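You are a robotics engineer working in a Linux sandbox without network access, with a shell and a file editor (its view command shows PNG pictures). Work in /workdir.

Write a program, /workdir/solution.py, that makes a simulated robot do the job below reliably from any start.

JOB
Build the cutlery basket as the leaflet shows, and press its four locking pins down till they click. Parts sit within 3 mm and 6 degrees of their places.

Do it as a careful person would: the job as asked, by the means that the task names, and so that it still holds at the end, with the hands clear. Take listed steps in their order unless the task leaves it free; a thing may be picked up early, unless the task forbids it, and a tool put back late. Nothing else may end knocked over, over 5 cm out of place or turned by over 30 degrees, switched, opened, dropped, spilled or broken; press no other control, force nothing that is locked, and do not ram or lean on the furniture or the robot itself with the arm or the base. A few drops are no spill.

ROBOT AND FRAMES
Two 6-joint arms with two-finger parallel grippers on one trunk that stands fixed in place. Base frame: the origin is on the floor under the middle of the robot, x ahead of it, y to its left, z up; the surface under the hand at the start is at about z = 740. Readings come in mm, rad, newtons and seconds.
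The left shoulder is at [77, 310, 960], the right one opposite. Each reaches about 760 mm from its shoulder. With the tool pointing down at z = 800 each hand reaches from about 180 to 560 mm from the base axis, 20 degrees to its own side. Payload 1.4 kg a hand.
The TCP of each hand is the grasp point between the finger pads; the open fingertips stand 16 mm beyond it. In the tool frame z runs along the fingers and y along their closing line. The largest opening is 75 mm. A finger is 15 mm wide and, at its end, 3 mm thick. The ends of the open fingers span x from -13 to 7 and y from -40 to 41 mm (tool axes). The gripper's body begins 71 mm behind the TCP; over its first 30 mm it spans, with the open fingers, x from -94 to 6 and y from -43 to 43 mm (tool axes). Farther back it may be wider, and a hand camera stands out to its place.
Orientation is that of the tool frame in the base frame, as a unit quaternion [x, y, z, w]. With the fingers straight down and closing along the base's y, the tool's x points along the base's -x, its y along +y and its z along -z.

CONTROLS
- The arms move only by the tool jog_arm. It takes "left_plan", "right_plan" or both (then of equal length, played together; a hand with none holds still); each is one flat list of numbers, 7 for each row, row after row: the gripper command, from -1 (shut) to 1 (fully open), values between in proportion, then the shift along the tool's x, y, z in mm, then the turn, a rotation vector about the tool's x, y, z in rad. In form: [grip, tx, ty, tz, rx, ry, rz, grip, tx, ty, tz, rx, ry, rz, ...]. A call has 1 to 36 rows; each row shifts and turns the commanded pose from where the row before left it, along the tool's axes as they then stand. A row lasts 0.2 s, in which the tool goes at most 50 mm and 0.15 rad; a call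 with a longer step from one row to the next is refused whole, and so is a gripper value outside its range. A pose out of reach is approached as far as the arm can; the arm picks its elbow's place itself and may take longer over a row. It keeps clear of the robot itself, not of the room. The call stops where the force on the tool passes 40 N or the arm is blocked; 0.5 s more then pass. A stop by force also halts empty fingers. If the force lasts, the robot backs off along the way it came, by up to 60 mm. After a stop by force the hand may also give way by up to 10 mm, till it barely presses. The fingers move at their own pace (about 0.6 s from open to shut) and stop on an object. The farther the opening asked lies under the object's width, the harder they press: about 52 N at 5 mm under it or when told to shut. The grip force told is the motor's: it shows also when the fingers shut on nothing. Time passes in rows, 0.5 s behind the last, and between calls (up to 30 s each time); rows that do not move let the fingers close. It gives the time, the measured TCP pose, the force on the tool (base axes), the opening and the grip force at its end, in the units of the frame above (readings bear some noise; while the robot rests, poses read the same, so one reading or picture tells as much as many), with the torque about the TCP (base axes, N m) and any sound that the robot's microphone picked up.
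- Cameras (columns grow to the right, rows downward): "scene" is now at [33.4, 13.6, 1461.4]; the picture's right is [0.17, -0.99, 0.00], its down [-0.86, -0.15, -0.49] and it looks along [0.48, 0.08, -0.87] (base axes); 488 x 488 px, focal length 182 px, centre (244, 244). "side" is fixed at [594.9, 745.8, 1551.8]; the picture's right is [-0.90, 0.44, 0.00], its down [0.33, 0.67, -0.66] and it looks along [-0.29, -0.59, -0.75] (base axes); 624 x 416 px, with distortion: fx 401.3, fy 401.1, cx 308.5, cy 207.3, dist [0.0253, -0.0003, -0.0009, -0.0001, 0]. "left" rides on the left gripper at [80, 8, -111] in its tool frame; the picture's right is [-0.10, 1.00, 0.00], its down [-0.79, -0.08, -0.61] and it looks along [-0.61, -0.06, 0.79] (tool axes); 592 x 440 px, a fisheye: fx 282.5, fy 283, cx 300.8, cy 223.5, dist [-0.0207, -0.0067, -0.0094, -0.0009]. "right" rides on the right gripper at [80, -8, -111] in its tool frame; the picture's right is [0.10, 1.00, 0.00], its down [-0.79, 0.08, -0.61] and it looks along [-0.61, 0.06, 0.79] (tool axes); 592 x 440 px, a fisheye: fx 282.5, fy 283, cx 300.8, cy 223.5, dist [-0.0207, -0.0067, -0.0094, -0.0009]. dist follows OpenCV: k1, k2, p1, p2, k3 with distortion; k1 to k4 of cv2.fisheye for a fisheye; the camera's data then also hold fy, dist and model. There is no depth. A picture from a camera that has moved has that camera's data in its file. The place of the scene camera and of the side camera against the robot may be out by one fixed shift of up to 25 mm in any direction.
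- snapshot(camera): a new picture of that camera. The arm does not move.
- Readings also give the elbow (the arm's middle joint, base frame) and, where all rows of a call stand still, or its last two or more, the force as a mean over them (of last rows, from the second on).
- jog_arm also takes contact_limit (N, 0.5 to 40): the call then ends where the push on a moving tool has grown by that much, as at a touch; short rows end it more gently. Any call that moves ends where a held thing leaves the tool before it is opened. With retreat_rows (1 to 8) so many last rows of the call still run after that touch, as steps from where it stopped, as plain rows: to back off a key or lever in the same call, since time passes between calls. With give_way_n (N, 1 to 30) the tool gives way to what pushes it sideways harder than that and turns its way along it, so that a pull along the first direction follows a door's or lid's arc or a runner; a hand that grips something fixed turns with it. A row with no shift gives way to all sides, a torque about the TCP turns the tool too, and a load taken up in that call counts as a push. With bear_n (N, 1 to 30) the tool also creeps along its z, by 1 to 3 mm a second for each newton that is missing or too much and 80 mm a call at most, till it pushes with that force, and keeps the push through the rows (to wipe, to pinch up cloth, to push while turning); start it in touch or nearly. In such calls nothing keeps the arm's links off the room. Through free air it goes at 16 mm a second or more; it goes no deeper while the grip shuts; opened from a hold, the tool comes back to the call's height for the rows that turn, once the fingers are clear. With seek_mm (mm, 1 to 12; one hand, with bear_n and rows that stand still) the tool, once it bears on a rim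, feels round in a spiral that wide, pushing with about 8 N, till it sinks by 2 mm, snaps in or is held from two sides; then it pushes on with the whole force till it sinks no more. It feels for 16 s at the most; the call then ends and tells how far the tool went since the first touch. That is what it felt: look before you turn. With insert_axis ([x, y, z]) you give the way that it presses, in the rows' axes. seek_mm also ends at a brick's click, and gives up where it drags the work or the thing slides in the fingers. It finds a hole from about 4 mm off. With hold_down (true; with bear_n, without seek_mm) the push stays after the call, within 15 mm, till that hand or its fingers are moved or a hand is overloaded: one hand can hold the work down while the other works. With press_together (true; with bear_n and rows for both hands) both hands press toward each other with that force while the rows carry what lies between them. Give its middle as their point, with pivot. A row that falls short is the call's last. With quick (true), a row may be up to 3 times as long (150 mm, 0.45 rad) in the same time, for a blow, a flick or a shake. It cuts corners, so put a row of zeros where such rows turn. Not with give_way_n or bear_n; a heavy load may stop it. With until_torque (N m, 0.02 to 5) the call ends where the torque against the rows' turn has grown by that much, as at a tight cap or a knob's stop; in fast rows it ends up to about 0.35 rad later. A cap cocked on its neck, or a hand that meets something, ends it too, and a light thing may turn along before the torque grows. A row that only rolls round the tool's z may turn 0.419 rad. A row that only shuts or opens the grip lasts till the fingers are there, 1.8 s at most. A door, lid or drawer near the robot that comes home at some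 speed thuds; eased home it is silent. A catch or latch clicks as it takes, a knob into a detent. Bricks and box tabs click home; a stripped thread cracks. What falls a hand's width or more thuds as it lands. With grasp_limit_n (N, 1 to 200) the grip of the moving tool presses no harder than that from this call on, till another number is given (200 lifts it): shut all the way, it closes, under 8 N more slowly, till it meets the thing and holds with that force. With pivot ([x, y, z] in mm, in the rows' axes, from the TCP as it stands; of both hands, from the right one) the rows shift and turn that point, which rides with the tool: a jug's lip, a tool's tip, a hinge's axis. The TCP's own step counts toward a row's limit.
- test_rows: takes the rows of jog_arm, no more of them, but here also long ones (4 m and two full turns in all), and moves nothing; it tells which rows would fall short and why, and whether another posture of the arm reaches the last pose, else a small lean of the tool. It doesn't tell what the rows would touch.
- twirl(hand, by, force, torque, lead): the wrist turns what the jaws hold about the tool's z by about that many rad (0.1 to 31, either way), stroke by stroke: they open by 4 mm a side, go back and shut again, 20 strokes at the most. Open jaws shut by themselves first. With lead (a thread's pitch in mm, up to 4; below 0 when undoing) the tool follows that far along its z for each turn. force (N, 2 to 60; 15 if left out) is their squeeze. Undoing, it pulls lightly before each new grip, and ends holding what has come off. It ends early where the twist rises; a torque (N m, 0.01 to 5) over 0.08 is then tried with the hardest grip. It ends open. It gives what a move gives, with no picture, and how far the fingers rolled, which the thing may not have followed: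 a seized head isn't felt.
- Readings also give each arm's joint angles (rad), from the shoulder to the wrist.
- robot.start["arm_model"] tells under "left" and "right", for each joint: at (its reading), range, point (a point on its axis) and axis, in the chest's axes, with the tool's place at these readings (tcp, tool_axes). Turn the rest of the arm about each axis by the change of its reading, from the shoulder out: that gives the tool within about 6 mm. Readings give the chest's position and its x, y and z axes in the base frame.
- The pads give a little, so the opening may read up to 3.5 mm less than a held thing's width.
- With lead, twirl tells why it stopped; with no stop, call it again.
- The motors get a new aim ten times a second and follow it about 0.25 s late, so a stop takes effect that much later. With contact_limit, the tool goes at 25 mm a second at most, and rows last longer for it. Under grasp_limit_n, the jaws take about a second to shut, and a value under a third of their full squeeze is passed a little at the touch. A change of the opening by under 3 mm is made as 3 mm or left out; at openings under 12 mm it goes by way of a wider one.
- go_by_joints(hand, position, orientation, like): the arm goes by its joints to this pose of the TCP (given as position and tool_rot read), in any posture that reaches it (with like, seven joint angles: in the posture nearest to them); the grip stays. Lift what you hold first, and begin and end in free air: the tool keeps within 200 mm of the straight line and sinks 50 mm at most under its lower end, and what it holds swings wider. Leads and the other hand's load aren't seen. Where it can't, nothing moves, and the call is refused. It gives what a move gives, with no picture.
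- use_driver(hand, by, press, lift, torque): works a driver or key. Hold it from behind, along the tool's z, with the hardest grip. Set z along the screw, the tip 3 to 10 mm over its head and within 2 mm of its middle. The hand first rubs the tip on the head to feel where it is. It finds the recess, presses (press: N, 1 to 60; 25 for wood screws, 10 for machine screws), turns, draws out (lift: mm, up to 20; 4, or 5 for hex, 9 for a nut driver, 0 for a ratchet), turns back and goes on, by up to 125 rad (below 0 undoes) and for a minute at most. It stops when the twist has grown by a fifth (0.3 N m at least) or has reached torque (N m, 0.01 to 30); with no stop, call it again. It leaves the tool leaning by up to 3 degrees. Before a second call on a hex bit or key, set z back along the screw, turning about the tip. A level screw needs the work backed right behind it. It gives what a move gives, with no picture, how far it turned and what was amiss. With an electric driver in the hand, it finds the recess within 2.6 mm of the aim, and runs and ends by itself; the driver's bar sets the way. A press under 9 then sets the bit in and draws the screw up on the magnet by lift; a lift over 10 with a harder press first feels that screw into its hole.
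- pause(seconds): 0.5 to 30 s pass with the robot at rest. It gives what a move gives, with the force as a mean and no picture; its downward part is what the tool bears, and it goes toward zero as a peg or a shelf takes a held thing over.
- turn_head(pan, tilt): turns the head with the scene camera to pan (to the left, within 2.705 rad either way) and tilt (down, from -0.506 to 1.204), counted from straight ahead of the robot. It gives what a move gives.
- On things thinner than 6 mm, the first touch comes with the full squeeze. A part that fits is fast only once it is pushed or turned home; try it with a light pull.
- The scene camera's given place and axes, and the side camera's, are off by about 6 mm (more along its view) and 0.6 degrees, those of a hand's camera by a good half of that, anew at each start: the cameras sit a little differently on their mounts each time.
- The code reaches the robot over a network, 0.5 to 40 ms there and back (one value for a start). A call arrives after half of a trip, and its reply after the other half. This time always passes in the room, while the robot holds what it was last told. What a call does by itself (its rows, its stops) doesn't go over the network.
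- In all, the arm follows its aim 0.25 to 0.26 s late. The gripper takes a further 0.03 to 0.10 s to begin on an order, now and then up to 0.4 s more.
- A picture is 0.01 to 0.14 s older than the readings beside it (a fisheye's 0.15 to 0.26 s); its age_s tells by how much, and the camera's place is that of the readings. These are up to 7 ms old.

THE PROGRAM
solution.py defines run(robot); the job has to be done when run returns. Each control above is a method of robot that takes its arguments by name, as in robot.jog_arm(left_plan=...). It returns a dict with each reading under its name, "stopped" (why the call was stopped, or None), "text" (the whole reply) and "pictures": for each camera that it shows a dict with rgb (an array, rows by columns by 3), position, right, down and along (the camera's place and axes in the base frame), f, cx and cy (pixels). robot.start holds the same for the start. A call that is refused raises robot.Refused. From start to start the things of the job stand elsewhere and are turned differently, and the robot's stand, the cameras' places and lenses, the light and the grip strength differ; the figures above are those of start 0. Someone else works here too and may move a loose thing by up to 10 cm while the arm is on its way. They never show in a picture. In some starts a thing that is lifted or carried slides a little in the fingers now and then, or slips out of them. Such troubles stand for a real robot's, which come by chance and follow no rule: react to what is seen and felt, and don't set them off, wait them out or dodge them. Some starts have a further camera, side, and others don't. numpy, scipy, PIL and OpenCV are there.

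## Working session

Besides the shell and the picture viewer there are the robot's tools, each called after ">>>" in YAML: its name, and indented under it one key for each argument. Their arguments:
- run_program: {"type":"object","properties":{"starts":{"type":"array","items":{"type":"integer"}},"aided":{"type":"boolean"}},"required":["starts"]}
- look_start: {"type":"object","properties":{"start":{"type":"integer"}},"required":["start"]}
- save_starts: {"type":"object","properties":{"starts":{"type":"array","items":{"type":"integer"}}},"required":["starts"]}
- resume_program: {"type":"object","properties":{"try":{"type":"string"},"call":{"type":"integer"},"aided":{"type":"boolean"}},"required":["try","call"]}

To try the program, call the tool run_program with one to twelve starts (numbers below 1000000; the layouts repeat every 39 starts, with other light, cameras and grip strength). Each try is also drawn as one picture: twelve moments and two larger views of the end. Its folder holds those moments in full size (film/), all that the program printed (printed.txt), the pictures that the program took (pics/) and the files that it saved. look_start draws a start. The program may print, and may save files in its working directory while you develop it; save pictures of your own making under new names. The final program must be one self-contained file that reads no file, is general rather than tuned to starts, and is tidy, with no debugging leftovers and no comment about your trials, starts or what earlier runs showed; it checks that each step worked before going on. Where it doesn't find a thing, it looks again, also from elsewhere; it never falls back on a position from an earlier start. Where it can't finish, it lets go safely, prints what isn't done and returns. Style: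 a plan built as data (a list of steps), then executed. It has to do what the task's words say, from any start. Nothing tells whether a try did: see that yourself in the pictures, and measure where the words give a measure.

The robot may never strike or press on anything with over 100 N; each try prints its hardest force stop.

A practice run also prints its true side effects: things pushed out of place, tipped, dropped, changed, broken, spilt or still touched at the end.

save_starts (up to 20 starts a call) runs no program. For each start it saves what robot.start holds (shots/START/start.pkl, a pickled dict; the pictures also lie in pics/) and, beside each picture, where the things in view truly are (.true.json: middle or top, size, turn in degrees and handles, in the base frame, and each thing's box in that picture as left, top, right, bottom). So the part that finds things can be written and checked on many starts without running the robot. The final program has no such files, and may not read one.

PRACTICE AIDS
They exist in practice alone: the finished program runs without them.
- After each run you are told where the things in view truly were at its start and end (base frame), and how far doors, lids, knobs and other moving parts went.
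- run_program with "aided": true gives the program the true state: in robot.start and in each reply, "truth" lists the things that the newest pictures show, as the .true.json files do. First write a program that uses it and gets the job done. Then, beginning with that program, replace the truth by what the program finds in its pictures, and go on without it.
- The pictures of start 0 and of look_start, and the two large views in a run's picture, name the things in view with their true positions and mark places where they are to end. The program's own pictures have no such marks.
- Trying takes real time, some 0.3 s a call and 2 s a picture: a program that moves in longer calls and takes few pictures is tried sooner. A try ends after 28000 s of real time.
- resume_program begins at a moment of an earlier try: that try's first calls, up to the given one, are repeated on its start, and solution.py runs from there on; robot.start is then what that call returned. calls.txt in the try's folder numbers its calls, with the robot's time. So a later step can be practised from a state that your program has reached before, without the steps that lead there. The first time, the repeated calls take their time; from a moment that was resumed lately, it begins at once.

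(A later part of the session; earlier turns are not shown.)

```bash
cd /workdir/runs/027_start104; sed -n 440,626p log.txt | cut -c1-230
```

```text
[883|510] TAKE pin right cost 4.7 at [ 511.3 -316.3  749. ] tool z [0.86, 0.01, -0.5] phi -60 grip [-6.7  0.  90.4] 40 q [-0.1  0.4  2.4 -0.6  1.5 -0. ]
[895|513]   v204 r ba:37/0.44 pi:31/0.62 t-e [-0.5 -0.8 -1.2] tilt 2
[897|514]   run 0 [ 0.4  0.4 -0.1] 
[897|515]   v205 r ba:43/0.32! raT:199/0.77(2.0) pi:24/0.61 t-e [-0.5 -0.7 -1.1] tilt 2
[901|516]   run 22 [1.2 0.4 0.5] 
[902|517]   grip 0 22.6
[905|518] FIT pin seat [558.6 126.7 798.2] basket
[909|520]   v206 r ra:23/0.75(1.6) pi*:69/0.76(2.0) rel [ -0.3   0.3 116.4] sd [0.7 0.7 0.6] in [73.4  1.5 52.1] t-e [-1.8 -1.2 -2. ] tilt 1
[914|522]   v207 l ba:141/0.63(2.3) pi*:51/0.85(2.5) rel [  0.4  -1.4 117.2] sd [0.5 0.4 0.4] in [74.   1.4 50.7] t-e [-0.2  0.5 -1.9] tilt 1
[916|523]   run 0 [ 1.4  0.4 -2.2] 
[916|524]   v208 r pi*:68/0.73 rel [-0.  -0.3 96.9] sd [0.4 0.4 0.3] in [74.   1.6 51. ] t-e [-0.6  0.4 -2.6] tilt 0
[916|525]   v209 l ba:148/0.62 pi*:49/0.84 rel [ 0.4 -0.7 97.1] sd [0.2 0.2 0.3] in [74.1  1.6 50.7] t-e [-0.3  0.9 -2.8] tilt 0
[920|526]   run 0 [-0.2 -1.  -1.1] 
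[920|527]   v210 r pi*:68/0.71 rel [-1.   0.8 89.1] sd [0.3 0.3 0.3] in [74.2  1.6 50.8] t-e [-0.6  0.6 -1.8] tilt 0
[920|528]   v211 l ba:148/0.60 pi*:49/0.70 rel [-0.9  0.7 89.1] sd [0.2 0.2 0.2] in [74.2  1.6 50.8] t-e [-0.5  0.7 -1.8] tilt 0
[923|529]   run 0 [-0.2  0.6  0.9] 
[923|530]   v212 r pi*:68/0.72 rel [ 0.5  1.1 86.1] sd [0.2 0.3 0.2] in [74.3  1.5 50.8] t-e [ 0.2  1.  -1.8] tilt 0
[923|531]   v213 l ba:148/0.60 pi*:49/0.65 rel [ 0.5  1.1 86.1] sd [0.2 0.2 0.2] in [74.2  1.5 50.9] t-e [ 0.2  1.  -1.8] tilt 0
[927|532]   run 9 [-0.1  0.   0.7] 
[928|533]   push 3 [555.2 123.4 845.4] F [1.1 1.3 0.3]
[928|534]   v214 r pi*:48/0.63 rel [ 2.2 -2.3 57.9] sd [0.7 0.7 0.3] in [74.3  1.5 50.8] t-e [-0.2 -0.4 -2.6] tilt 2
[928|535]   v215 l ba:136/0.59 ra:164/0.37! pi*:29/0.73 rel [ 2.5 -2.5 58. ] sd [0.3 0.3 0.3] in [74.5  1.5 50.5] t-e [-0.1 -0.3 -2.6] tilt 2
[930|536]   push 0 [556.4 124.3 848.2] F [1.2 0.8 0.4]
[933|538]   push 3 [556.4 122.1 839.8] F [3.5 2.6 0.5]
[933|539]   v216 r ba:30/0.78(1.6) pi*:44/0.71 rel [ 2.1 -2.5 50.6] sd [0.7 0.7 0.3] in [74.4  1.5 50.8] t-e [ 0.7  0.8 -2.3] tilt 1
[933|540]   v217 l ba:128/0.60 pi*:23/0.72 rel [ 1.5 -2.  50.5] sd [0.4 0.4 0.3] in [74.1  1.6 51.1] t-e [-0.  -0.8 -2.2] tilt 1
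[935|541]   push 0 [556.2 124.9 840.2] F [ 1.4  1.1 -1.1]
[938|543]   push 6 [557.1 125.2 827.1] F [-1.   0.1  7.6]
[940|544]   TEXT stops so far: 1
[940|544]   TEXT stopped in row 7 (right hand): the arm was blocked; the commanded pose is now the measured one
[942|545]   grip 40 39.6
[944|546] PRINT Setback: the right arm was stopped in row 7 (right hand): the arm was blocked; the commanded pose is now the measured one
[944|547]   grip 40 39.6
[946|549]   grip 32 32.2
[947|550] TAKE pin right cost 2.8 at [ 611.6 -317.6  749.1] tool z [0.62, -0.01, -0.78] phi -40 grip [-6.2  0.  92.7] 40 q [-0.   0.8  1.4  0.3  1.6 -0.1]
[956|553]   v218 r pi:66/0.81 t-e [-0.5  0.1 -1.1] tilt 2
[959|554]   run 0 [ 1.1 -1.8  1.7] 
[959|555]   v219 r raT:152/0.81(1.8) pi:66/0.79 t-e [-0.5  0.  -1.1] tilt 2
[961|556]   run 0 [-0.9  0.5 -2.3] 
[961|557]   v220 r pi:66/0.80 t-e [-0.6  0.1 -1.1] tilt 2
[966|558]   run 22 [ 1.1 -0.3  0.5] 
[967|559]   grip 0 22.6
[969|560] FIT pin seat [375.9 127.6 798.4] basket
[975|562]   v221 r ba:88/0.78(3.1) pi*:70/0.67 diT:59/0.90(2.0) rel [  1.   -4.  111.3] sd [0.3 0.8 0.7] in [52.4 -0.5 75.3] t-e [-1.1 -1.3 -3.1] tilt 2
[986|565]   v222 l ba:310/0.64(1.2) pi*:47/0.72(1.8) rel [  3.1  -5.3 110.6] sd [0.4 0.3 0.4] in [53.  -0.5 74.3] t-e [-0.1  0.5 -3.3] tilt 2
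[989|566]   run 0 [1.1 2.2 7.4] 
[989|567]   v223 r ba:105/0.75(1.1) pi*:70/0.49 rel [ 4.9 -0.8 84.6] sd [0.2 0.4 0.3] in [53.1 -0.6 74.2] t-e [ 0.3  2.  -2.3] tilt 3
[989|568]   v224 l ba:282/0.66 pi*:46/0.60 rel [ 4.7 -0.7 84.2] sd [0.2 0.3 0.3] in [53.1 -0.5 74.7] t-e [ 1.1  1.4 -1.9] tilt 3
[992|569]   run 0 [-0.1 -0.2  0. ] 
[992|570]   v225 r ba:94/0.74 pi*:69/0.55 rel [ 0.2  0.4 90.9] sd [0.2 0.3 0.3] in [53.1 -0.5 74.7] t-e [-0.1  0.3 -2.7] tilt 2
[992|571]   v226 l ba:295/0.66 pi*:46/0.59 rel [ 0.2  0.4 90.9] sd [0.2 0.2 0.3] in [53.1 -0.5 74.7] t-e [-0.1  0.3 -2.6] tilt 2
[995|572]   run 9 [ 0.3 -1.1 -0.3] 
[996|573]   push 3 [373.7 124.4 854.6] F [1.9 2.  1. ]
[996|574]   v227 r ba:101/0.77 pi*:56/0.57 rel [ 3.3 -1.6 66.6] sd [0.3 0.9 0.4] in [53.4 -0.4 74.5] t-e [-0.   0.7 -2.3] tilt 2
[996|575]   v228 l ba:242/0.68 pi*:31/0.63 rel [ 3.1 -1.5 66.3] sd [0.2 0.4 0.3] in [53.5 -0.4 74.6] t-e [ 0.2  0.4 -2. ] tilt 2
[998|576]   push 0 [373.8 125.1 855.7] F [ 1.3  1.9 -0.4]
[1001|578]   push 3 [375.8 124.  844.8] F [0.5 0.5 0.4]
[1001|579]   v229 r ba:100/0.72(1.3) pi*:50/0.52 rel [ 2.6 -1.3 56.4] sd [0.3 1.  0.4] in [53.9 -0.2 74.3] t-e [-0.1  0.5 -2.2] tilt 1
[1001|580]   v230 l ba:235/0.68 pi*:24/0.59(1.2) rel [ 1.4 -1.  56.4] sd [0.2 0.6 0.4] in [53.  -0.2 75. ] t-e [-0.1 -0.1 -2.1] tilt 1
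[1002|581]   push 0 [374.6 126.2 845.7] F [ 1.3  1.1 -1. ]
[1005|583]   push 6 [375.7 125.9 813.9] F [0.8 2.5 1.9]
[1008|585]   push 6 [375.2 127.  796.5] F [-0.7 -1.2  8.2]
[1010|586]   push 0 [375.6 128.3 797.8] F [-1.2 -0.8  3.8]
[1011|587]   grip 40 39.6
[1013|589]   v231 l ba:232/0.69 pi:22/0.94 rel [-0.1  0.   8.5] sd [0.4 0.4 1.3]  t-e [ 0.6 -0.2 -1.3] tilt 0
[1013|590]   v232 r ba:102/0.73(1.3) pi:40/0.80 rel [-0.2  0.1  8.7] sd [0.4 0.4 0.3]  t-e [ 0.5 -0.1 -1.6] tilt 0
[1013|590] TAKE pin right cost 1.9 at [ 461.2 -316.5  749.1] tool z [0.33, 0.03, -0.94] phi -20 grip [-4.9  0.  94.6] 40 q [-0.1  0.5  1.8  0.6  1.5 -0.1]
[1026|593]   v233 r ba:134/0.61 pi:62/0.79 t-e [ 0.4 -0.7 -1. ] tilt 2
[1029|594]   run 0 [-1.7  0.3  0.7] 
[1029|595]   v234 r ba:121/0.62(1.9) pi:60/0.83 t-e [ 0.4 -0.6 -0.9] tilt 2
[1033|596]   run 22 [-0.3 -0.  -0.7] 
[1034|597]   grip 0 22.6
[1037|598] FIT pin seat [ 373.  -123.9  797.9] basket
[1040|600]   v235 r ba:309/0.69(2.7) pi*:66/0.69 po:22/0.43! rel [  3.1  -2.7 117.6] sd [0.5 0.5 1. ] in [32.5  0.7 89.1] t-e [ 1.   1.6 -1.7] tilt 1
[1048|602]   v236 l ba:131/0.79(2.5) pi*:58/0.73(1.5) rel [  2.6  -3.5 118.5] sd [0.3 0.4 0.4] in [32.   0.7 89.7] t-e [ 0.6 -1.1 -2.4] tilt 1
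[1050|603]   run 0 [ 0.3 -0.   2.4] 
[1050|604]   v237 r ba:300/0.69 pi*:66/0.65 rel [-0.5 -0.3 92.4] sd [0.3 0.3 0.4] in [31.9  0.7 89.7] t-e [ 0.7  0.1 -0.4] tilt 2
[1050|605]   v238 l ba:130/0.78 pi*:56/0.63 rel [-0.6 -0.1 92.4] sd [0.2 0.2 0.3] in [31.7  0.6 89.8] t-e [ 0.6  0.1 -0.5] tilt 2
[1053|606]   run 0 [0.4 0.  0.2] 
[1053|607]   v239 r ba:304/0.70 pi*:66/0.56 rel [-0.1 -0.2 86.9] sd [0.2 0.2 0.3] in [31.7  0.7 89.9] t-e [ 0.5  0.3 -0.9] tilt 1
[1053|608]   v240 l ba:130/0.78 pi*:56/0.62 rel [-0.2 -0.2 86.9] sd [0.2 0.2 0.2] in [31.6  0.7 89.9] t-e [ 0.5  0.3 -0.9] tilt 1
[1056|609]   run 9 [ 1.  -0.  -0.5] 
[1058|610]   push 3 [ 369.3 -126.4  853.2] F [0.4 0.1 0.9]
[1058|611]   v241 r ba:308/0.67(1.1) pi*:53/0.59 rel [ 2.6 -2.6 66.1] sd [0.7 0.7 0.4] in [31.6  0.6 90. ] t-e [-0.2  0.2 -1.1] tilt 1
[1058|612]   v242 l ba:129/0.80 pi*:39/0.58 rel [ 2.5 -2.6 66.1] sd [0.3 0.4 0.3] in [31.6  0.6 90.1] t-e [-0.3  0.2 -1. ] tilt 1
[1059|613]   push 0 [ 370.1 -126.1  853.6] F [-0.8 -0.9 -1. ]
[1062|615]   push 3 [ 369.4 -124.1  846.8] F [1.6 0.6 0.7]
[1062|616]   v243 r ba:307/0.67(1.1) pi*:49/0.56 rel [ 1.7 -2.5 59.3] sd [0.7 0.7 0.5] in [31.9  0.6 89.9] t-e [ 0.2  0.6 -1.2] tilt 1
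[1062|617]   v244 l ba:126/0.79 pi*:34/0.52 rel [ 1.3 -2.2 59.2] sd [0.4 0.4 0.4] in [31.4  0.6 90.2] t-e [-0.1  0.4 -1.1] tilt 1
[1063|618]   push 0 [ 370.6 -124.4  847.2] F [ 1.5  0.8 -0.2]
[1066|620]   push 6 [ 371.5 -124.8  828.5] F [ 0.7 -0.6  7.1]
[1069|622]   push 6 [ 371.8 -123.8  799.1] F [-0.4 -0.4  8.2]
[1070|623]   push 0 [ 372.3 -123.   799.3] F [-1.  -1.1  5.2]
[1072|624]   grip 40 39.6
[1074|626]   v245 l ba:129/0.79 pi:32/0.89(1.3) rel [ 0.1  0.  10.3] sd [0.4 0.4 0.9]  t-e [-0.7  0.9  0.8] tilt 1
[1074|627]   v246 r ba:304/0.67 pi:38/0.91 rel [-0.  -0.1 11.1] sd [0.4 0.4 0.4]  t-e [-0.2  0.1  0. ] tilt 1
[1074|627] PRESS pin [559.  126.  828.4] 39.6
[1074|627]   stance left [0.51, -0.29, -0.81]
[1084|630]   v247 l ba:153/0.73(1.8) pi:58/0.81 rel [-0.   0.9 37.3] sd [0.4 0.3 0.5]  t-e [-1.2  1.1  0.6] tilt 0
[1085|631]   grip 0 0.0
[1087|632]   run 0 [ 1.8 -0.4  1.8] 
[1090|633]   run 0 [ 0.1 -0.1 -1. ] 
[1093|634]   run 5 [-2.7  1.4 -6.5] 
[1094|635]   push 9 [563.9 123.  927.8] F [-1.4  1.9 11.2]
[1098|637]   TEXT stops so far: 2
[1098|637]   TEXT stopped in row 4 (left hand): the arm was blocked (hand on something outside); the commanded pose is now the measured one
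[1098|637] PRINT Setback: the left arm was stopped in row 4 (left hand): the arm was blocked (hand on something outside); the commanded pose is now the measured one
[1099|638]   grip 40 39.6
[1101|640]   grip 32 32.0
[1103|642] PRESS pin [559.2 125.7 826. ] 37.3
[1103|642]   stance left [0.51, -0.29, -0.81]
[1105|644]   v248 l ba:154/0.71(1.9) pi:60/0.76 rel [ 0.   0.9 37.3] sd [0.4 0.4 0.5]  t-e [-1.3  1.4  0.6] tilt 0
[1106|645]   grip 0 0.0
[1109|646]   run 0 [ 1.6  1.  -0.1] 
[1112|647]   run 5 [-3.3  1.2 -6.1] 
[1114|648]   push 9 [565.  121.7 927.9] F [-0.7  0.8 12.2]
[1117|650]   TEXT stops so far: 3
[1117|650]   TEXT stopped in row 4 (left hand): the arm was blocked (hand on something outside); the commanded pose is now the measured one
[1117|650] PRINT Setback: the left arm was stopped in row 4 (left hand): the arm was blocked (hand on something outside); the commanded pose is now the measured one
[1118|651]   grip 40 39.6
[1120|653]   grip 32 32.0
[1122|655] PRESS pin [559.4 125.5 826. ] 37.3
[1122|655]   stance left [0.51, -0.29, -0.81]
[1124|657]   v249 l ba:149/0.71(3.0) pi:56/0.76 rel [-0.1  1.  36.8] sd [0.5 0.4 0.6]  t-e [-1.   1.2  2.1] tilt 1
[1126|658]   grip 0 0.0
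[1128|659]   run 0 [ 2.9 -0.3  3. ] 
[1130|660]   run 0 [-0.5  1.4 -1.5] 
[1133|661]   run 0 [-0.6  0.6 -1.8] 
[1136|662]   run 5 [-5.5  1.9 -7.5] 
[1138|663]   push 9 [565.1 122.  928.5] F [ 0.1  0.5 11.3]
[1141|665]   push 0 [577.8 116.4 930.1] F [ 1.9 -0.4  5.3]
[1144|667]   grip 40 40.0
[1144|668]   v250 l ba:126/0.69(2.1) pi:60/0.78(1.5) le:122/0.85(2.1) rel [-0.   0.9 37.6] sd [0.5 0.4 0.6]  t-e [-0.9  1.3  1.3] tilt 1
[1144|668] PRINT Setback: a pin hasn't clicked
[1146|669]   grip 40 39.6
[1147|671]   grip 40 40.0
[1148|672] PRESS pin [560.  125.1 826.3] 37.6
[1148|672]   stance left [0.51, -0.29, -0.81]
[1150|674]   v251 l ba:156/0.70(1.8) pi:58/0.76 rel [-0.   1.  37.3] sd [0.6 0.5 0.6]  t-e [-1.   1.3  1.6] tilt 1
[1151|675]   grip 0 0.0
[1153|676]   run 0 [1.9 0.5 0.3] 
[1156|677]   run 5 [-1.7  1.4 -6. ] 
[1158|678]   push 9 [564.  121.3 927.4] F [-1.2  0.1 10.4]
[1162|680]   push 0 [577.9 119.1 929. ] F [ 0.8 -0.3  4.5]
[1165|682]   grip 40 40.0
[1165|683]   v252 l ba:130/0.67(1.2) pi:60/0.79 le:121/0.86(2.0) rel [ 0.1  1.  37.8] sd [0.6 0.5 0.5]  t-e [-1.2  1.4  1.1] tilt 0
[1165|683] PRINT Setback: a pin hasn't clicked
[1166|684]   grip 40 39.6
[1168|686]   grip 40 40.0
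[1168|687] PRESS pin [560.7 125.  826.3] 37.8
[1168|687]   stance left [0.51, -0.29, -0.81]
[1170|689]   v253 l ba:150/0.70(2.5) pi:56/0.76(1.2) rel [ 0.   1.1 37. ] sd [0.7 0.5 0.6]  t-e [-1.5  1.4  1.9] tilt 0
[1172|690]   grip 0 0.0
[1174|691]   run 0 [1.2 0.1 1. ] 
[1177|692]   run 5 [-5.4  2.3 -7.2] 
[1178|693]   push 9 [566.1 121.6 928.1] F [-0.7  0.8 11.6]
[1182|695]   push 0 [579.5 119.1 929.7] F [ 1.  -0.9  5. ]
[1185|697]   grip 40 40.0
[1185|698]   v254 l ba:129/0.67(1.9) pi:60/0.73(1.2) le:121/0.86(1.9) rel [ 0.1  1.1 37.8] sd [0.7 0.5 0.6]  t-e [-1.5  1.4  1.2] tilt 0
[1185|698] PRINT Setback: a pin hasn't clicked
[1186|699]   grip 40 39.6
[1188|701]   grip 40 40.0
[1189|702] PRESS pin [561.3 125.  826.1] 37.8
[1189|702]   stance left [0.51, -0.29, -0.81]
[1191|704]   v255 l ba:149/0.71(1.5) pi:58/0.75 rel [ 0.2  1.1 37.3] sd [0.7 0.5 0.6]  t-e [-1.6  1.6  1.7] tilt 0
[1192|705]   grip 0 0.0
[1194|706]   run 0 [1.8 0.3 0.3] 
[1197|707]   run 5 [-3.8  1.6 -6.2] 
[1199|708]   push 9 [566.6 121.  927.2] F [-0.5  0.7 12.6]
[1202|710]   TEXT stops so far: 4
[1202|710]   TEXT stopped in row 4 (left hand): the arm was blocked (hand on something outside); the commanded pose is now the measured one
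[1202|710] PRINT Setback: the left arm was stopped in row 4 (left hand): the arm was blocked (hand on something outside); the commanded pose is now the measured one
[1203|711]   grip 40 39.6
[1205|713]   grip 32 32.0
[1208|715] PRESS pin [561.1 124.7 825.6] 37.3
[1208|715]   stance left [0.51, -0.29, -0.81]
[1210|717]   v256 l ba:144/0.73(2.8) pi:56/0.77 rel [ 0.1  1.3 37.2] sd [0.7 0.6 0.6]  t-e [-1.6  1.4  1.8] tilt 0
[1211|718]   grip 0 0.0
[1213|719]   run 0 [1.7 0.1 0.7] 
[1216|720]   run 5 [-4.7  2.5 -7.7] 
[1218|721]   push 9 [566.7 120.2 928.6] F [ 0.2 -0.2 10.4]
[1222|723]   push 0 [580.3 119.  929.8] F [-0.2  0.3  4.7]
[1225|725]   grip 40 40.0
[1225|726]   v257 l ba:133/0.66(3.0) pi:60/0.78(1.5) rel [ 0.   1.4 38.1] sd [0.7 0.6 0.6]  t-e [-1.4  1.3  0.9] tilt 1
[1225|726] PRINT Setback: a pin hasn't clicked
[1225|726] PRINT Not done: press pin 1 of 4 till it clicks; press pin 2 of 4 till it clicks; press pin 3 of 4 till it clicks; press pin 4 of 4 till it clicks; check the basket; take the hands away
[1230|727] PRINT 1230.2 257 2637
```

```bash
cd /workdir/runs/027_start104; sed -n '541,546p;633,639p' calls.txt | cut -c1-300; cat ../../dev/unp.py; cat ../../dev/rp2.py | head -40; cd ..; grep -h -B4 "TEXT stopped" 02[3-7]_*/log.txt | grep -v "stops so far" | grep -v "  v[0-9]" | cut -c1-150 | head -70
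```

```text
541 934.9 s jog_arm
542 936.4 s jog_arm
543 938.1 s jog_arm
544 940.5 s jog_arm
545 941.6 s jog_arm
546 943.6 s jog_arm
633 1089.8 s jog_arm
634 1092.8 s jog_arm
635 1094.5 s jog_arm
636 1096.2 s jog_arm
637 1098.0 s jog_arm
638 1098.9 s jog_arm
639 1099.7 s go_by_joints
import pickle,sol
class U(pickle.Unpickler):
    def persistent_load(s,p): return getattr(sol,p[2:]) if p[0]=='c' else sol.SHAPES[p[2:]] if p[0]=='s' else None
def unp(f): return U(open(f,'rb')).load()
"""Views that followed a pickled job."""
from ds import *
from unp import unp
def after(d,call,count,drop=True,opening=32):
    J=unp(f'/workdir/runs/{d}/job{call}.pkl'); w=J.world; V=[]; w.daring=0
    thing=J.errand.thing
    if drop and thing.hand: w.hand_over(thing,None,np.zeros(6)); thing.lost=True
    fs=sorted((int(f.split('/')[-1].split('_')[0]),f) for f in glob.glob(f'/workdir/runs/{d}/pics/*.png') if 'left' in f or 'right' in f)
    names={int(l.split()[0]):l.split()[-1] for l in open(f'/workdir/runs/{d}/calls.txt') if l.strip() and l.split()[0].isdigit()}
    for n,(_,f) in zip([n for n in names if names[n]=='snapshot'],[x for x in fs if x[0]]):
        if n>call and len(V)<count:
            p=json.load(open(f[:-3]+'json')); p['rgb']=cv2.imread(f)[...,::-1]; arm=J.left if 'left' in f else J.right; arm.opening=opening
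            class R:
                def snapshot(s,camera): return {'pictures':{camera:p}}
            J.robot=R(); V.append(J.look(arm)); V[-1].n=n
    return J,thing,V
def show(view,shape,pose,others=None,scale=1,col=(0,0,255)):
    im=cv2.resize((255*(np.clip(view.rgb[...,::-1],0,255)/255)**.8).astype('u1'),None,fx=scale,fy=scale,interpolation=cv2.INTER_CUBIC)
    if pose is not None:
        for p in view.outline(shape,pose,others or Solids([]),view.free)[0]:
            x,y=int((p[0]+.5)*scale),int((p[1]+.5)*scale); im[y-1:y+1,x-1:x+1]=col
    return im
def pictures(d):
    fs=sorted((int(f.split('/')[-1].split('_')[0]),f) for f in glob.glob(f'/workdir/runs/{d}/pics/*.png') if 'left' in f or 'right' in f)
    out=[None]
    for n,f in fs:
        if n: out.append(f)
    return out
def picture(f):
    p=json.load(open(f[:-3]+'json')); p['rgb']=cv2.imread(f)[...,::-1]; return p
[740|407]   push 24 [ 320.  -101.4  843. ] F [-0.2 -0.3 32.5]
[743|409]   push 24 [319.  -99.9 843.2] F [-0.8 -0.3 34. ]
[745|411]   push 30 [ 320. -101.  842.] F [-1.8 -0.9 38.9]
[747|412]   TEXT stopped in row 6 (right hand): the force on the tool passed its limit at 41 N (the readings are from after the stop); the commanded p
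--
[775|432]   push 19 [322.  -98.2 846.3] F [ 0.5  0.3 28.8]
[778|434]   push 24 [ 322.3 -100.3  842.5] F [ 0.4 -0.3 31.6]
[780|436]   push 30 [321.1 -98.9 841.8] F [-0.5 -1.3 36.9]
[782|437]   TEXT stopped in row 6 (right hand): the force on the tool passed its limit at 41 N (the readings are from after the stop); the commanded p
--
[804|454]   push 19 [ 312.  -103.3  844.7] F [-0.1 -0.5 29.8]
[807|456]   push 24 [ 310.1 -102.3  841.7] F [ 0.2 -0.4 33. ]
[810|458]   push 30 [ 311.2 -103.7  840.6] F [-2.5  0.7 39.4]
[811|459]   TEXT stopped in row 1 (right hand): the force on the tool passed its limit at 41 N (the readings are from after the stop); the commanded p
--
[359|154]   run 22 [0.  0.2 1.3] 
[360|155]   grip 0 3.2
[362|156] FIT long divider seat [364.1  -0.1 744. ] basket
[366|157]   TEXT stopped in row 14 (left hand): the held thing left the tool; the commanded pose is now the measured one
--
[775|368]   run 0 [-0.7  0.2 -1. ] 
[780|370]   run 22 [0.2 0.1 1.5] 
[781|371]   grip 0 3.1
[782|372]   TEXT stopped in row 7 (left hand): the held thing left the tool; the commanded pose is now the measured one
--
[335|142]   run 22 [ 0.7  0.9 -1.7] 
[336|143]   grip 0 3.4
[338|144] FIT long divider seat [441.   65.3 744.1] basket
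[340|145]   TEXT stopped in row 7 (left hand): the held thing left the tool; the commanded pose is now the measured one
--
[450|242]   run 22 [ 0.6 -0.2  0.6] 
[451|243]   grip 0 21.1
[453|244] FIT post seat [523.6 -97.6 834.1] basket
[456|245]   TEXT stopped in row 8 (right hand): the held thing left the tool; the commanded pose is now the measured one
--
[693|377]   run 0 [-0.7 -1.4 -0.2] 
[697|379]   run 22 [-0.9  1.  -0.8] 
[698|380]   grip 0 14.8
[701|381]   TEXT stopped in row 7 (right hand): the held thing left the tool; the commanded pose is now the measured one
--
[931|526]   run 22 [-0.8  1.5  0.3] 
[932|527]   grip 0 22.2
[935|528] FIT pin seat [270.6 -99.3 798.2] basket
[938|529]   TEXT heard: thud
[938|529]   TEXT stopped in row 11 (right hand): the held thing left the tool; the commanded pose is now the measured one
--
[1352|790]   push 0 [451.1 176.5 836.9] F [ 0.3 -0.3 -1. ]
[1355|792]   push 6 [453.7 176.7 829. ] F [1.7 2.2 3.8]
[1358|793]   TEXT stopped in row 7 (right hand): the arm was blocked; the commanded pose is now the measured one
--
[851|475]   run 22 [ 0.5 -1.2 -0.2] 
[852|476]   grip 0 22.6
[854|477] FIT pin seat [ 484.  -106.2  798.6] basket
[857|478]   TEXT stopped in row 8 (right hand): the held thing left the tool; the commanded pose is now the measured one
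--
[1008|545]   push 0 [553.9 105.7 842.9] F [ 1.6  1.4 -0.4]
[1011|547]   TEXT stopped in row 6 (right hand): the arm was blocked; the commanded pose is now the measured one
--
[887|526]   push 0 [543.5 134.8 841.7] F [ 0.9  0.4 -1.3]
[890|528]   push 6 [545.5 135.2 826.5] F [-0.5 -1.   7.1]
[893|529]   TEXT stopped in row 7 (right hand): the arm was blocked; the commanded pose is now the measured one
--
[476|234]   run 0 [-0.2  0.9 -0.8] 
[481|236]   run 22 [-0.  -0.   0.1] 
[482|237]   grip 0 3.1
[484|238]   TEXT stopped in row 8 (left hand): the held thing left the tool; the commanded pose is now the measured one
--
[1051|622]   run 22 [ 0.1 -1.4  0.3] 
[1052|623]   grip 0 22.8
[1054|624] FIT pin seat [ 319.7 -219.9  798.9] basket
```

```bash
cd /workdir; cat src/a_base.py; cat src/g_plan.py
```

```text
"""Builds the cutlery basket: dividers, corner posts, top rail and locking pins.

The arms' readings are only roughly true, so everything is measured with the hand
cameras.  A Kalman filter holds the poses of all things, of the parts in the fingers and
the errors of both arms, and fits the things' edges to every picture.  Lengths are in mm.
"""
import contextlib
import itertools
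from dataclasses import dataclass

import cv2
import numpy as np
from scipy.spatial.transform import Rotation

TABLE = 740.0
X, Y, Z = np.eye(3)
DEG = np.pi / 180


class Trouble(Exception):
    """A step did not work out."""


# ---------------------------------------------------------------- poses

def rot(vector):
    vector = np.array(vector, float)
    return Rotation.from_rotvec(vector.reshape(-1, 3)).as_matrix().reshape(vector.shape + (3,))


def rotvec(matrix):
    return Rotation.from_matrix(np.array(matrix)).as_rotvec()


def frame(axes=np.eye(3), origin=(0, 0, 0)):
    axes, origin = np.asarray(axes, float), np.asarray(origin, float)
    pose = np.zeros(np.broadcast_shapes(axes.shape[:-2], origin.shape[:-1]) + (4, 4))
    pose[..., :3, :3], pose[..., :3, 3], pose[..., 3, 3] = axes, origin, 1
    return pose


def at(x=0.0, y=0.0, z=0.0, yaw=0.0):
    return frame(rot(Z * yaw), (x, y, z))


def turned(vector):
    return frame(rot(vector))


def moved(pose, step):
    return frame(origin=step) @ pose


def inverse(pose):
    return np.linalg.inv(pose)


def apply(pose, points):
    return np.asarray(points, float) @ np.swapaxes(pose[..., :3, :3], -1, -2) + (
        pose[..., None, :3, 3] if pose.ndim > 2 else pose[:3, 3])


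def yaw_of(pose):
    return np.arctan2(pose[1, 0], pose[0, 0])


def wrap(angle, period=2 * np.pi):
    return (angle + period / 2) % period - period / 2


def norm(vectors):
    return np.linalg.norm(vectors, axis=-1)


def unit(vectors):
    vectors = np.asarray(vectors, float)
    return vectors / (norm(vectors)[..., None] + 1e-12)


def dot(a, b):
    return (a * b).sum(-1)


def angle_between(a, b):
    return np.arccos(np.clip(dot(unit(a), unit(b)), -1, 1))


def along(axis, origin=(0, 0, 0)):
    """Frames whose z is the given axis."""
    axis = unit(axis)
    side = unit(np.cross(np.where(abs(axis[..., 2:]) > 0.9, -X, Z), axis))
    return frame(np.stack([np.cross(side, axis), side, axis], -1), origin)


def adjoint(pose):
    """Turns a small motion in a frame's own axes into one about the base's origin."""
    axes = pose[..., :3, :3]
    return np.block([[axes, np.cross(pose[..., :3, 3:], axes, axis=-2)], [0 * axes, axes]])


def between(a, b, shares):
    shares = np.asarray(shares, float)[:, None]
    turn = rotvec(a[:3, :3].T @ b[:3, :3])
    return frame(a[:3, :3] @ rot(shares * turn), a[:3, 3] + shares * (b[:3, 3] - a[:3, 3]))


def combos(*lists):
    return np.array(list(itertools.product(*lists)), float)


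# ---------------------------------------------------------------- kinematics

MIRROR = np.diag([1.0, -1.0, 1.0, 1.0])
SHOULDER = np.array([60.0, -300.0, 960.1])
SHOULDER_OUT, UPPER_ARM, WRIST, HAND, TCP_OFFSET = 20.0, 264.0, 74.0, 166.3, 44.0
FOREARM, FOREARM_BEND = np.hypot(245, 60), np.arctan2(60, 245)
JOINT_LOW = np.array([-2.583, -1.536, 0.40, -1.536, 0.035, -2.059])
JOINT_HIGH = np.array([3.019, 2.059, 3.054, 1.536, 3.107, 2.059])


def sided(side, pose):
    """The left arm is the mirror image of the right one."""
    return MIRROR @ pose @ MIRROR if side == "left" else pose


def wrist_axes(swing, pitch, lean):
    out = np.stack([np.cos(swing), np.sin(swing), 0 * swing], -1)
    across = np.cross(Z, out)
    ahead = np.sin(pitch)[..., None] * out + np.cos(pitch)[..., None] * Z
    hinge = np.cross(across, ahead)
    sin, cos = np.sin(lean)[..., None], np.cos(lean)[..., None]
    return out, across, ahead, np.stack([hinge, sin * across - cos * ahead, sin * ahead + cos * across], -1)


def chain(side, q):
    """The tool's pose, and a point and the axis of each joint."""
    q = np.moveaxis(np.asarray(q, float), -1, 0)
    out, across, ahead, axes = wrist_axes(q[0], q[1] + q[2] + q[3], q[4])

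    def link(length, angle):
        return length * (np.sin(angle)[..., None] * out + np.cos(angle)[..., None] * Z)

    shoulder = SHOULDER + SHOULDER_OUT * out
    elbow = shoulder + link(UPPER_ARM, q[1])
    wrist = elbow + link(FOREARM, q[1] + q[2] - FOREARM_BEND)
    centre = wrist + WRIST * ahead
    tool = axes @ rot(q[5][..., None] * Z)
    pose = frame(tool, centre + HAND * tool[..., 2] + TCP_OFFSET * tool[..., 0])
    points = np.stack([SHOULDER + 0 * out, shoulder, elbow, wrist, centre, centre], -2)
    hinges = np.stack([Z + 0 * out, across, across, across, axes[..., 0], axes[..., 2]], -2)
    if side == "left":
        points, hinges = points * [1, -1, 1], hinges * [-1, 1, -1]
    return sided(side, pose), points, hinges


def forward(side, q):
    return chain(side, q)[0]


def joint_motions(side, q):
    """The motion about the base's origin that each joint gives (6 by 6)."""
    _, points, hinges = chain(side, q)
    return np.concatenate([np.cross(points, hinges), hinges], -1).swapaxes(-1, -2)


def solve_joints(side, pose):
    """Joint angles for tool poses, and how far (rad) they keep from the joints' ends."""
    pose = sided(side, pose)
    tool_x, tool_z = pose[..., :3, 0], pose[..., :3, 2]
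    centre = pose[..., :3, 3] - HAND * tool_z - TCP_OFFSET * tool_x - SHOULDER
    swing = np.arctan2(centre[..., 1], centre[..., 0])
    out = np.stack([np.cos(swing), np.sin(swing), 0 * swing], -1)
    pitch = np.arctan2(dot(tool_z, out), tool_z[..., 2]) % (2 * np.pi)
    lean = np.arccos(np.clip(dot(tool_z, np.cross(Z, out)), -1, 1))
    axes = wrist_axes(swing, pitch, lean)[3]
    roll = np.arctan2(dot(tool_x, axes[..., 1]), dot(tool_x, axes[..., 0]))
    reach = dot(centre, out) - SHOULDER_OUT - WRIST * np.sin(pitch)
    rise = centre[..., 2] - WRIST * np.cos(pitch)
    cos = (reach ** 2 + rise ** 2 - UPPER_ARM ** 2 - FOREARM ** 2) / (2 * UPPER_ARM * FOREARM)
    bend = np.arccos(np.clip(cos, -1, 1))
    lift = np.arctan2(reach, rise) - np.arctan2(FOREARM * np.sin(bend), UPPER_ARM + FOREARM * np.cos(bend))
    elbow = bend + FOREARM_BEND
    q = np.stack([swing, lift, elbow, pitch - lift - elbow, lean, roll], -1)
    return q, np.minimum(q - JOINT_LOW, JOINT_HIGH - q).min(-1) - np.maximum(cos - 1, 0)


def gravity_loads(side, q):
    """The weight's torque on each joint, in rough units (kg m)."""
    pose, points, hinges = chain(side, q)
    elbow, wrist, centre = (points[..., i, :] for i in (2, 3, 4))
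    masses = [(2, 1.3, (points[..., 1, :] + elbow) / 2), (3, 1.0, (elbow + wrist) / 2), (4, 0.45, (wrist + centre) / 2),
              (6, 0.8, centre + 60 * pose[..., :3, 2] + 8 * pose[..., :3, 0])]
    loads = np.zeros(np.shape(q))
    for joints, mass, place in masses:
        torque = dot(np.cross(place[..., None, :] - points, -Z), hinges)
        loads[..., :joints] += mass / 1000 * torque[..., :joints]
    return loads


# ---------------------------------------------------------------- planning

DOWN = turned(np.pi * Y)
LEAST_MARGIN = 0.07
SIGHT = unit([-0.22, 0, 0.97])


def arm_balls(arm, joints, opening, cargo=()):
    """Centres and radii of balls that cover the gripper, the wrist and the things given with their poses in the tool."""
    balls = np.vstack([gripper_balls(arm.side, opening)] + [
        np.column_stack([apply(pose, shape.balls()[:, :3]), shape.balls()[:, 3]]) for shape, pose in cargo])
    _, points, hinges = chain(arm.side, joints)
    elbow, wrist, centre = (points[..., i, :] for i in (2, 3, 4))
    links = [centre + 65 * arm.outward * hinges[..., 4, :], *(wrist + share * (elbow - wrist) for share in (0, 0.3, 0.6, 0.9))]
    return np.concatenate([apply(arm.tool_at(joints), balls[:, :3]), np.stack(links, -2)], -2), np.append(balls[:, 3], [50] * 5)


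def clearance(arm, joints, opening, solids, cargo=()):
    """The least gap between the arm and the table, the solids or its own upper arm, for each posture."""
    centres, radii = arm_balls(arm, joints, opening, cargo)
    points = chain(arm.side, joints)[1]
    offsets, upper = centres[..., :-4, :] - points[..., 1:2, :], unit(points[..., 2:3, :] - points[..., 1:2, :])
    own = norm(offsets - np.clip(dot(offsets, upper), 0, UPPER_ARM)[..., None] * upper) - 45 - radii[:-4]
    return np.minimum((np.minimum(solids.distance(centres), centres[..., 2] - TABLE) - radii).min(-1), own.min(-1))


def awkwardness(joints, margin):
    """The cost of a posture: near the joints' ends, stretched out or with the wrist bent far, the arm works less well."""
    cost = (0.25 / np.maximum(margin, 0.01) + 20 * np.maximum(0.9 - joints[..., 2], 0) ** 2
            + 0.15 * joints[..., 5] ** 2 + 0.8 * (joints[..., 4] - np.pi / 2) ** 2)
    return np.where(margin > 0.03, cost, np.inf)


def cheapest(costs, extra_cost, most=400, batch=20):
    """The index with the least sum of a known cost and one that is dear to work out, and that sum."""
    order = np.argsort(costs, axis=None)[:most]
    best, least = None, np.inf
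    for first in range(0, len(order), batch):
        some = order[first:first + batch]
        some = some[costs.flat[some] < least]
        if not len(some):
            break
        sums = costs.flat[some] + extra_cost(np.unravel_index(some, costs.shape))
        if sums.min() < least:
            best, least = np.unravel_index(some[sums.argmin()], costs.shape), sums.min()
    return best, least


def way_to(arm, goal, solids, cargo=(), room=18.0):
    """Joint angles that lead to those of the goal and keep clear of everything."""
    def escapes(joints):
        pose = forward(arm.side, joints)
        inward = unit((sided(arm.side, at(*SHOULDER)) - pose)[:3, 3] * [1, 1, 0])
        poses = [frame(rot(pitch * np.cross(Z, inward)) @ pose[:3, :3], pose[:3, 3] + up * Z + back * inward)
                 for up, back, pitch in combos((0, 45, 100, 170), (-50, 0, 70, 150), (0, 0.4))]
        options, margins = solve_joints(arm.side, np.array(poses))
        return np.vstack([joints, options[margins > 0.04]])

    def length(a, b):
        return norm((a - b) * [400, 400, 300, 200, 200, 100])

    ends = np.array([arm.joints, goal])
    gaps = clearance(arm, ends, arm.gap, solids, cargo)

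    def shortfall(a, b):
        path = np.linspace(a, b, 2 + int(length(a, b) / 22))
        places = forward(arm.side, path)[:, None, :3, 3]
        needed = np.minimum(room, (gaps - 3 + 0.12 * norm(places - forward(arm.side, ends)[:, :3, 3])).min(1))
        return max(0.0, (needed - clearance(arm, path, arm.gap, solids, cargo)).max())

    firsts, lasts = escapes(arm.joints), escapes(goal)
    lengths = length(arm.joints, firsts)[:, None] + length(firsts[:, None], lasts) + length(lasts, goal)
    known, best = {}, (np.inf, None)
    for i, j in zip(*np.unravel_index(np.argsort(lengths, axis=None), lengths.shape)):
        legs = (((i, None), arm.joints, firsts[i]), ((None, j), lasts[j], goal), ((i, j), firsts[i], lasts[j]))
        worst = 0.0
        for key, a, b in legs:
            if worst < best[0] and len(known) < 260:
                known[key] = known[key] if key in known else shortfall(a, b)
            worst = max(worst, known.get(key, np.inf))
        if worst < best[0]:
            best = worst, np.vstack([np.linspace(a, b, 12)[1:] for _, a, b in (legs[0], legs[2], legs[1])])
        if worst == 0:
            break
    if best[0] > 0.6 * room:
        raise Trouble(f"the {arm.side} arm finds no free way")
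    return best[1]


def vantage(arm, target, solids, cargo, distance, steepness=90 * DEG, keep_off=None, wish=None):
    """Joint angles at which the hand's camera looks at a place from about this far and this steeply."""
    tilts, headings, rolls, spans = combos(np.arange(0, 76, 12) * DEG, np.arange(0, 360, 24) * DEG,
                                           np.arange(0, 360, 30) * DEG, np.array([0.85, 1, 1.2, 1.5, 1.9]) * distance).T
    axes = rot(tilts[:, None] * np.stack([np.cos(headings), np.sin(headings), 0 * tilts], -1)) @ rot(rolls[:, None] * Z) @ DOWN[:3, :3]
    sights = axes @ SIGHT
    eyes = target - spans[:, None] * sights
    poses = frame(axes, eyes - axes @ arm.mount[:3, 3])
    joints, margins = solve_joints(arm.side, poses)
    costs = (awkwardness(joints, margins) + 6 * np.log(spans / distance) ** 2 + 6 * (np.arcsin(-sights[:, 2]) - steepness) ** 2
             + 0.3 * norm(joints - arm.joints) + (wish(sights) if wish else 0))

    def extra_cost(index):
        joints, margin = arm.joints_for(poses[index])
        gap = clearance(arm, joints, arm.gap, solids, cargo)
        if keep_off:
            gap = np.minimum(gap, clearance(arm, joints, arm.gap, keep_off) - 15)
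        hidden = [solids.hide(eye, (target + 0.25 * (eye - target))[None])[0] for eye in eyes[index]]
        return np.where((margin > LEAST_MARGIN) & (gap > 28), 3.0 * np.array(hidden), np.inf)

    best, _ = cheapest(costs, extra_cost, 1200)
    return None if best is None else arm.joints_for(poses[best])[0]
```

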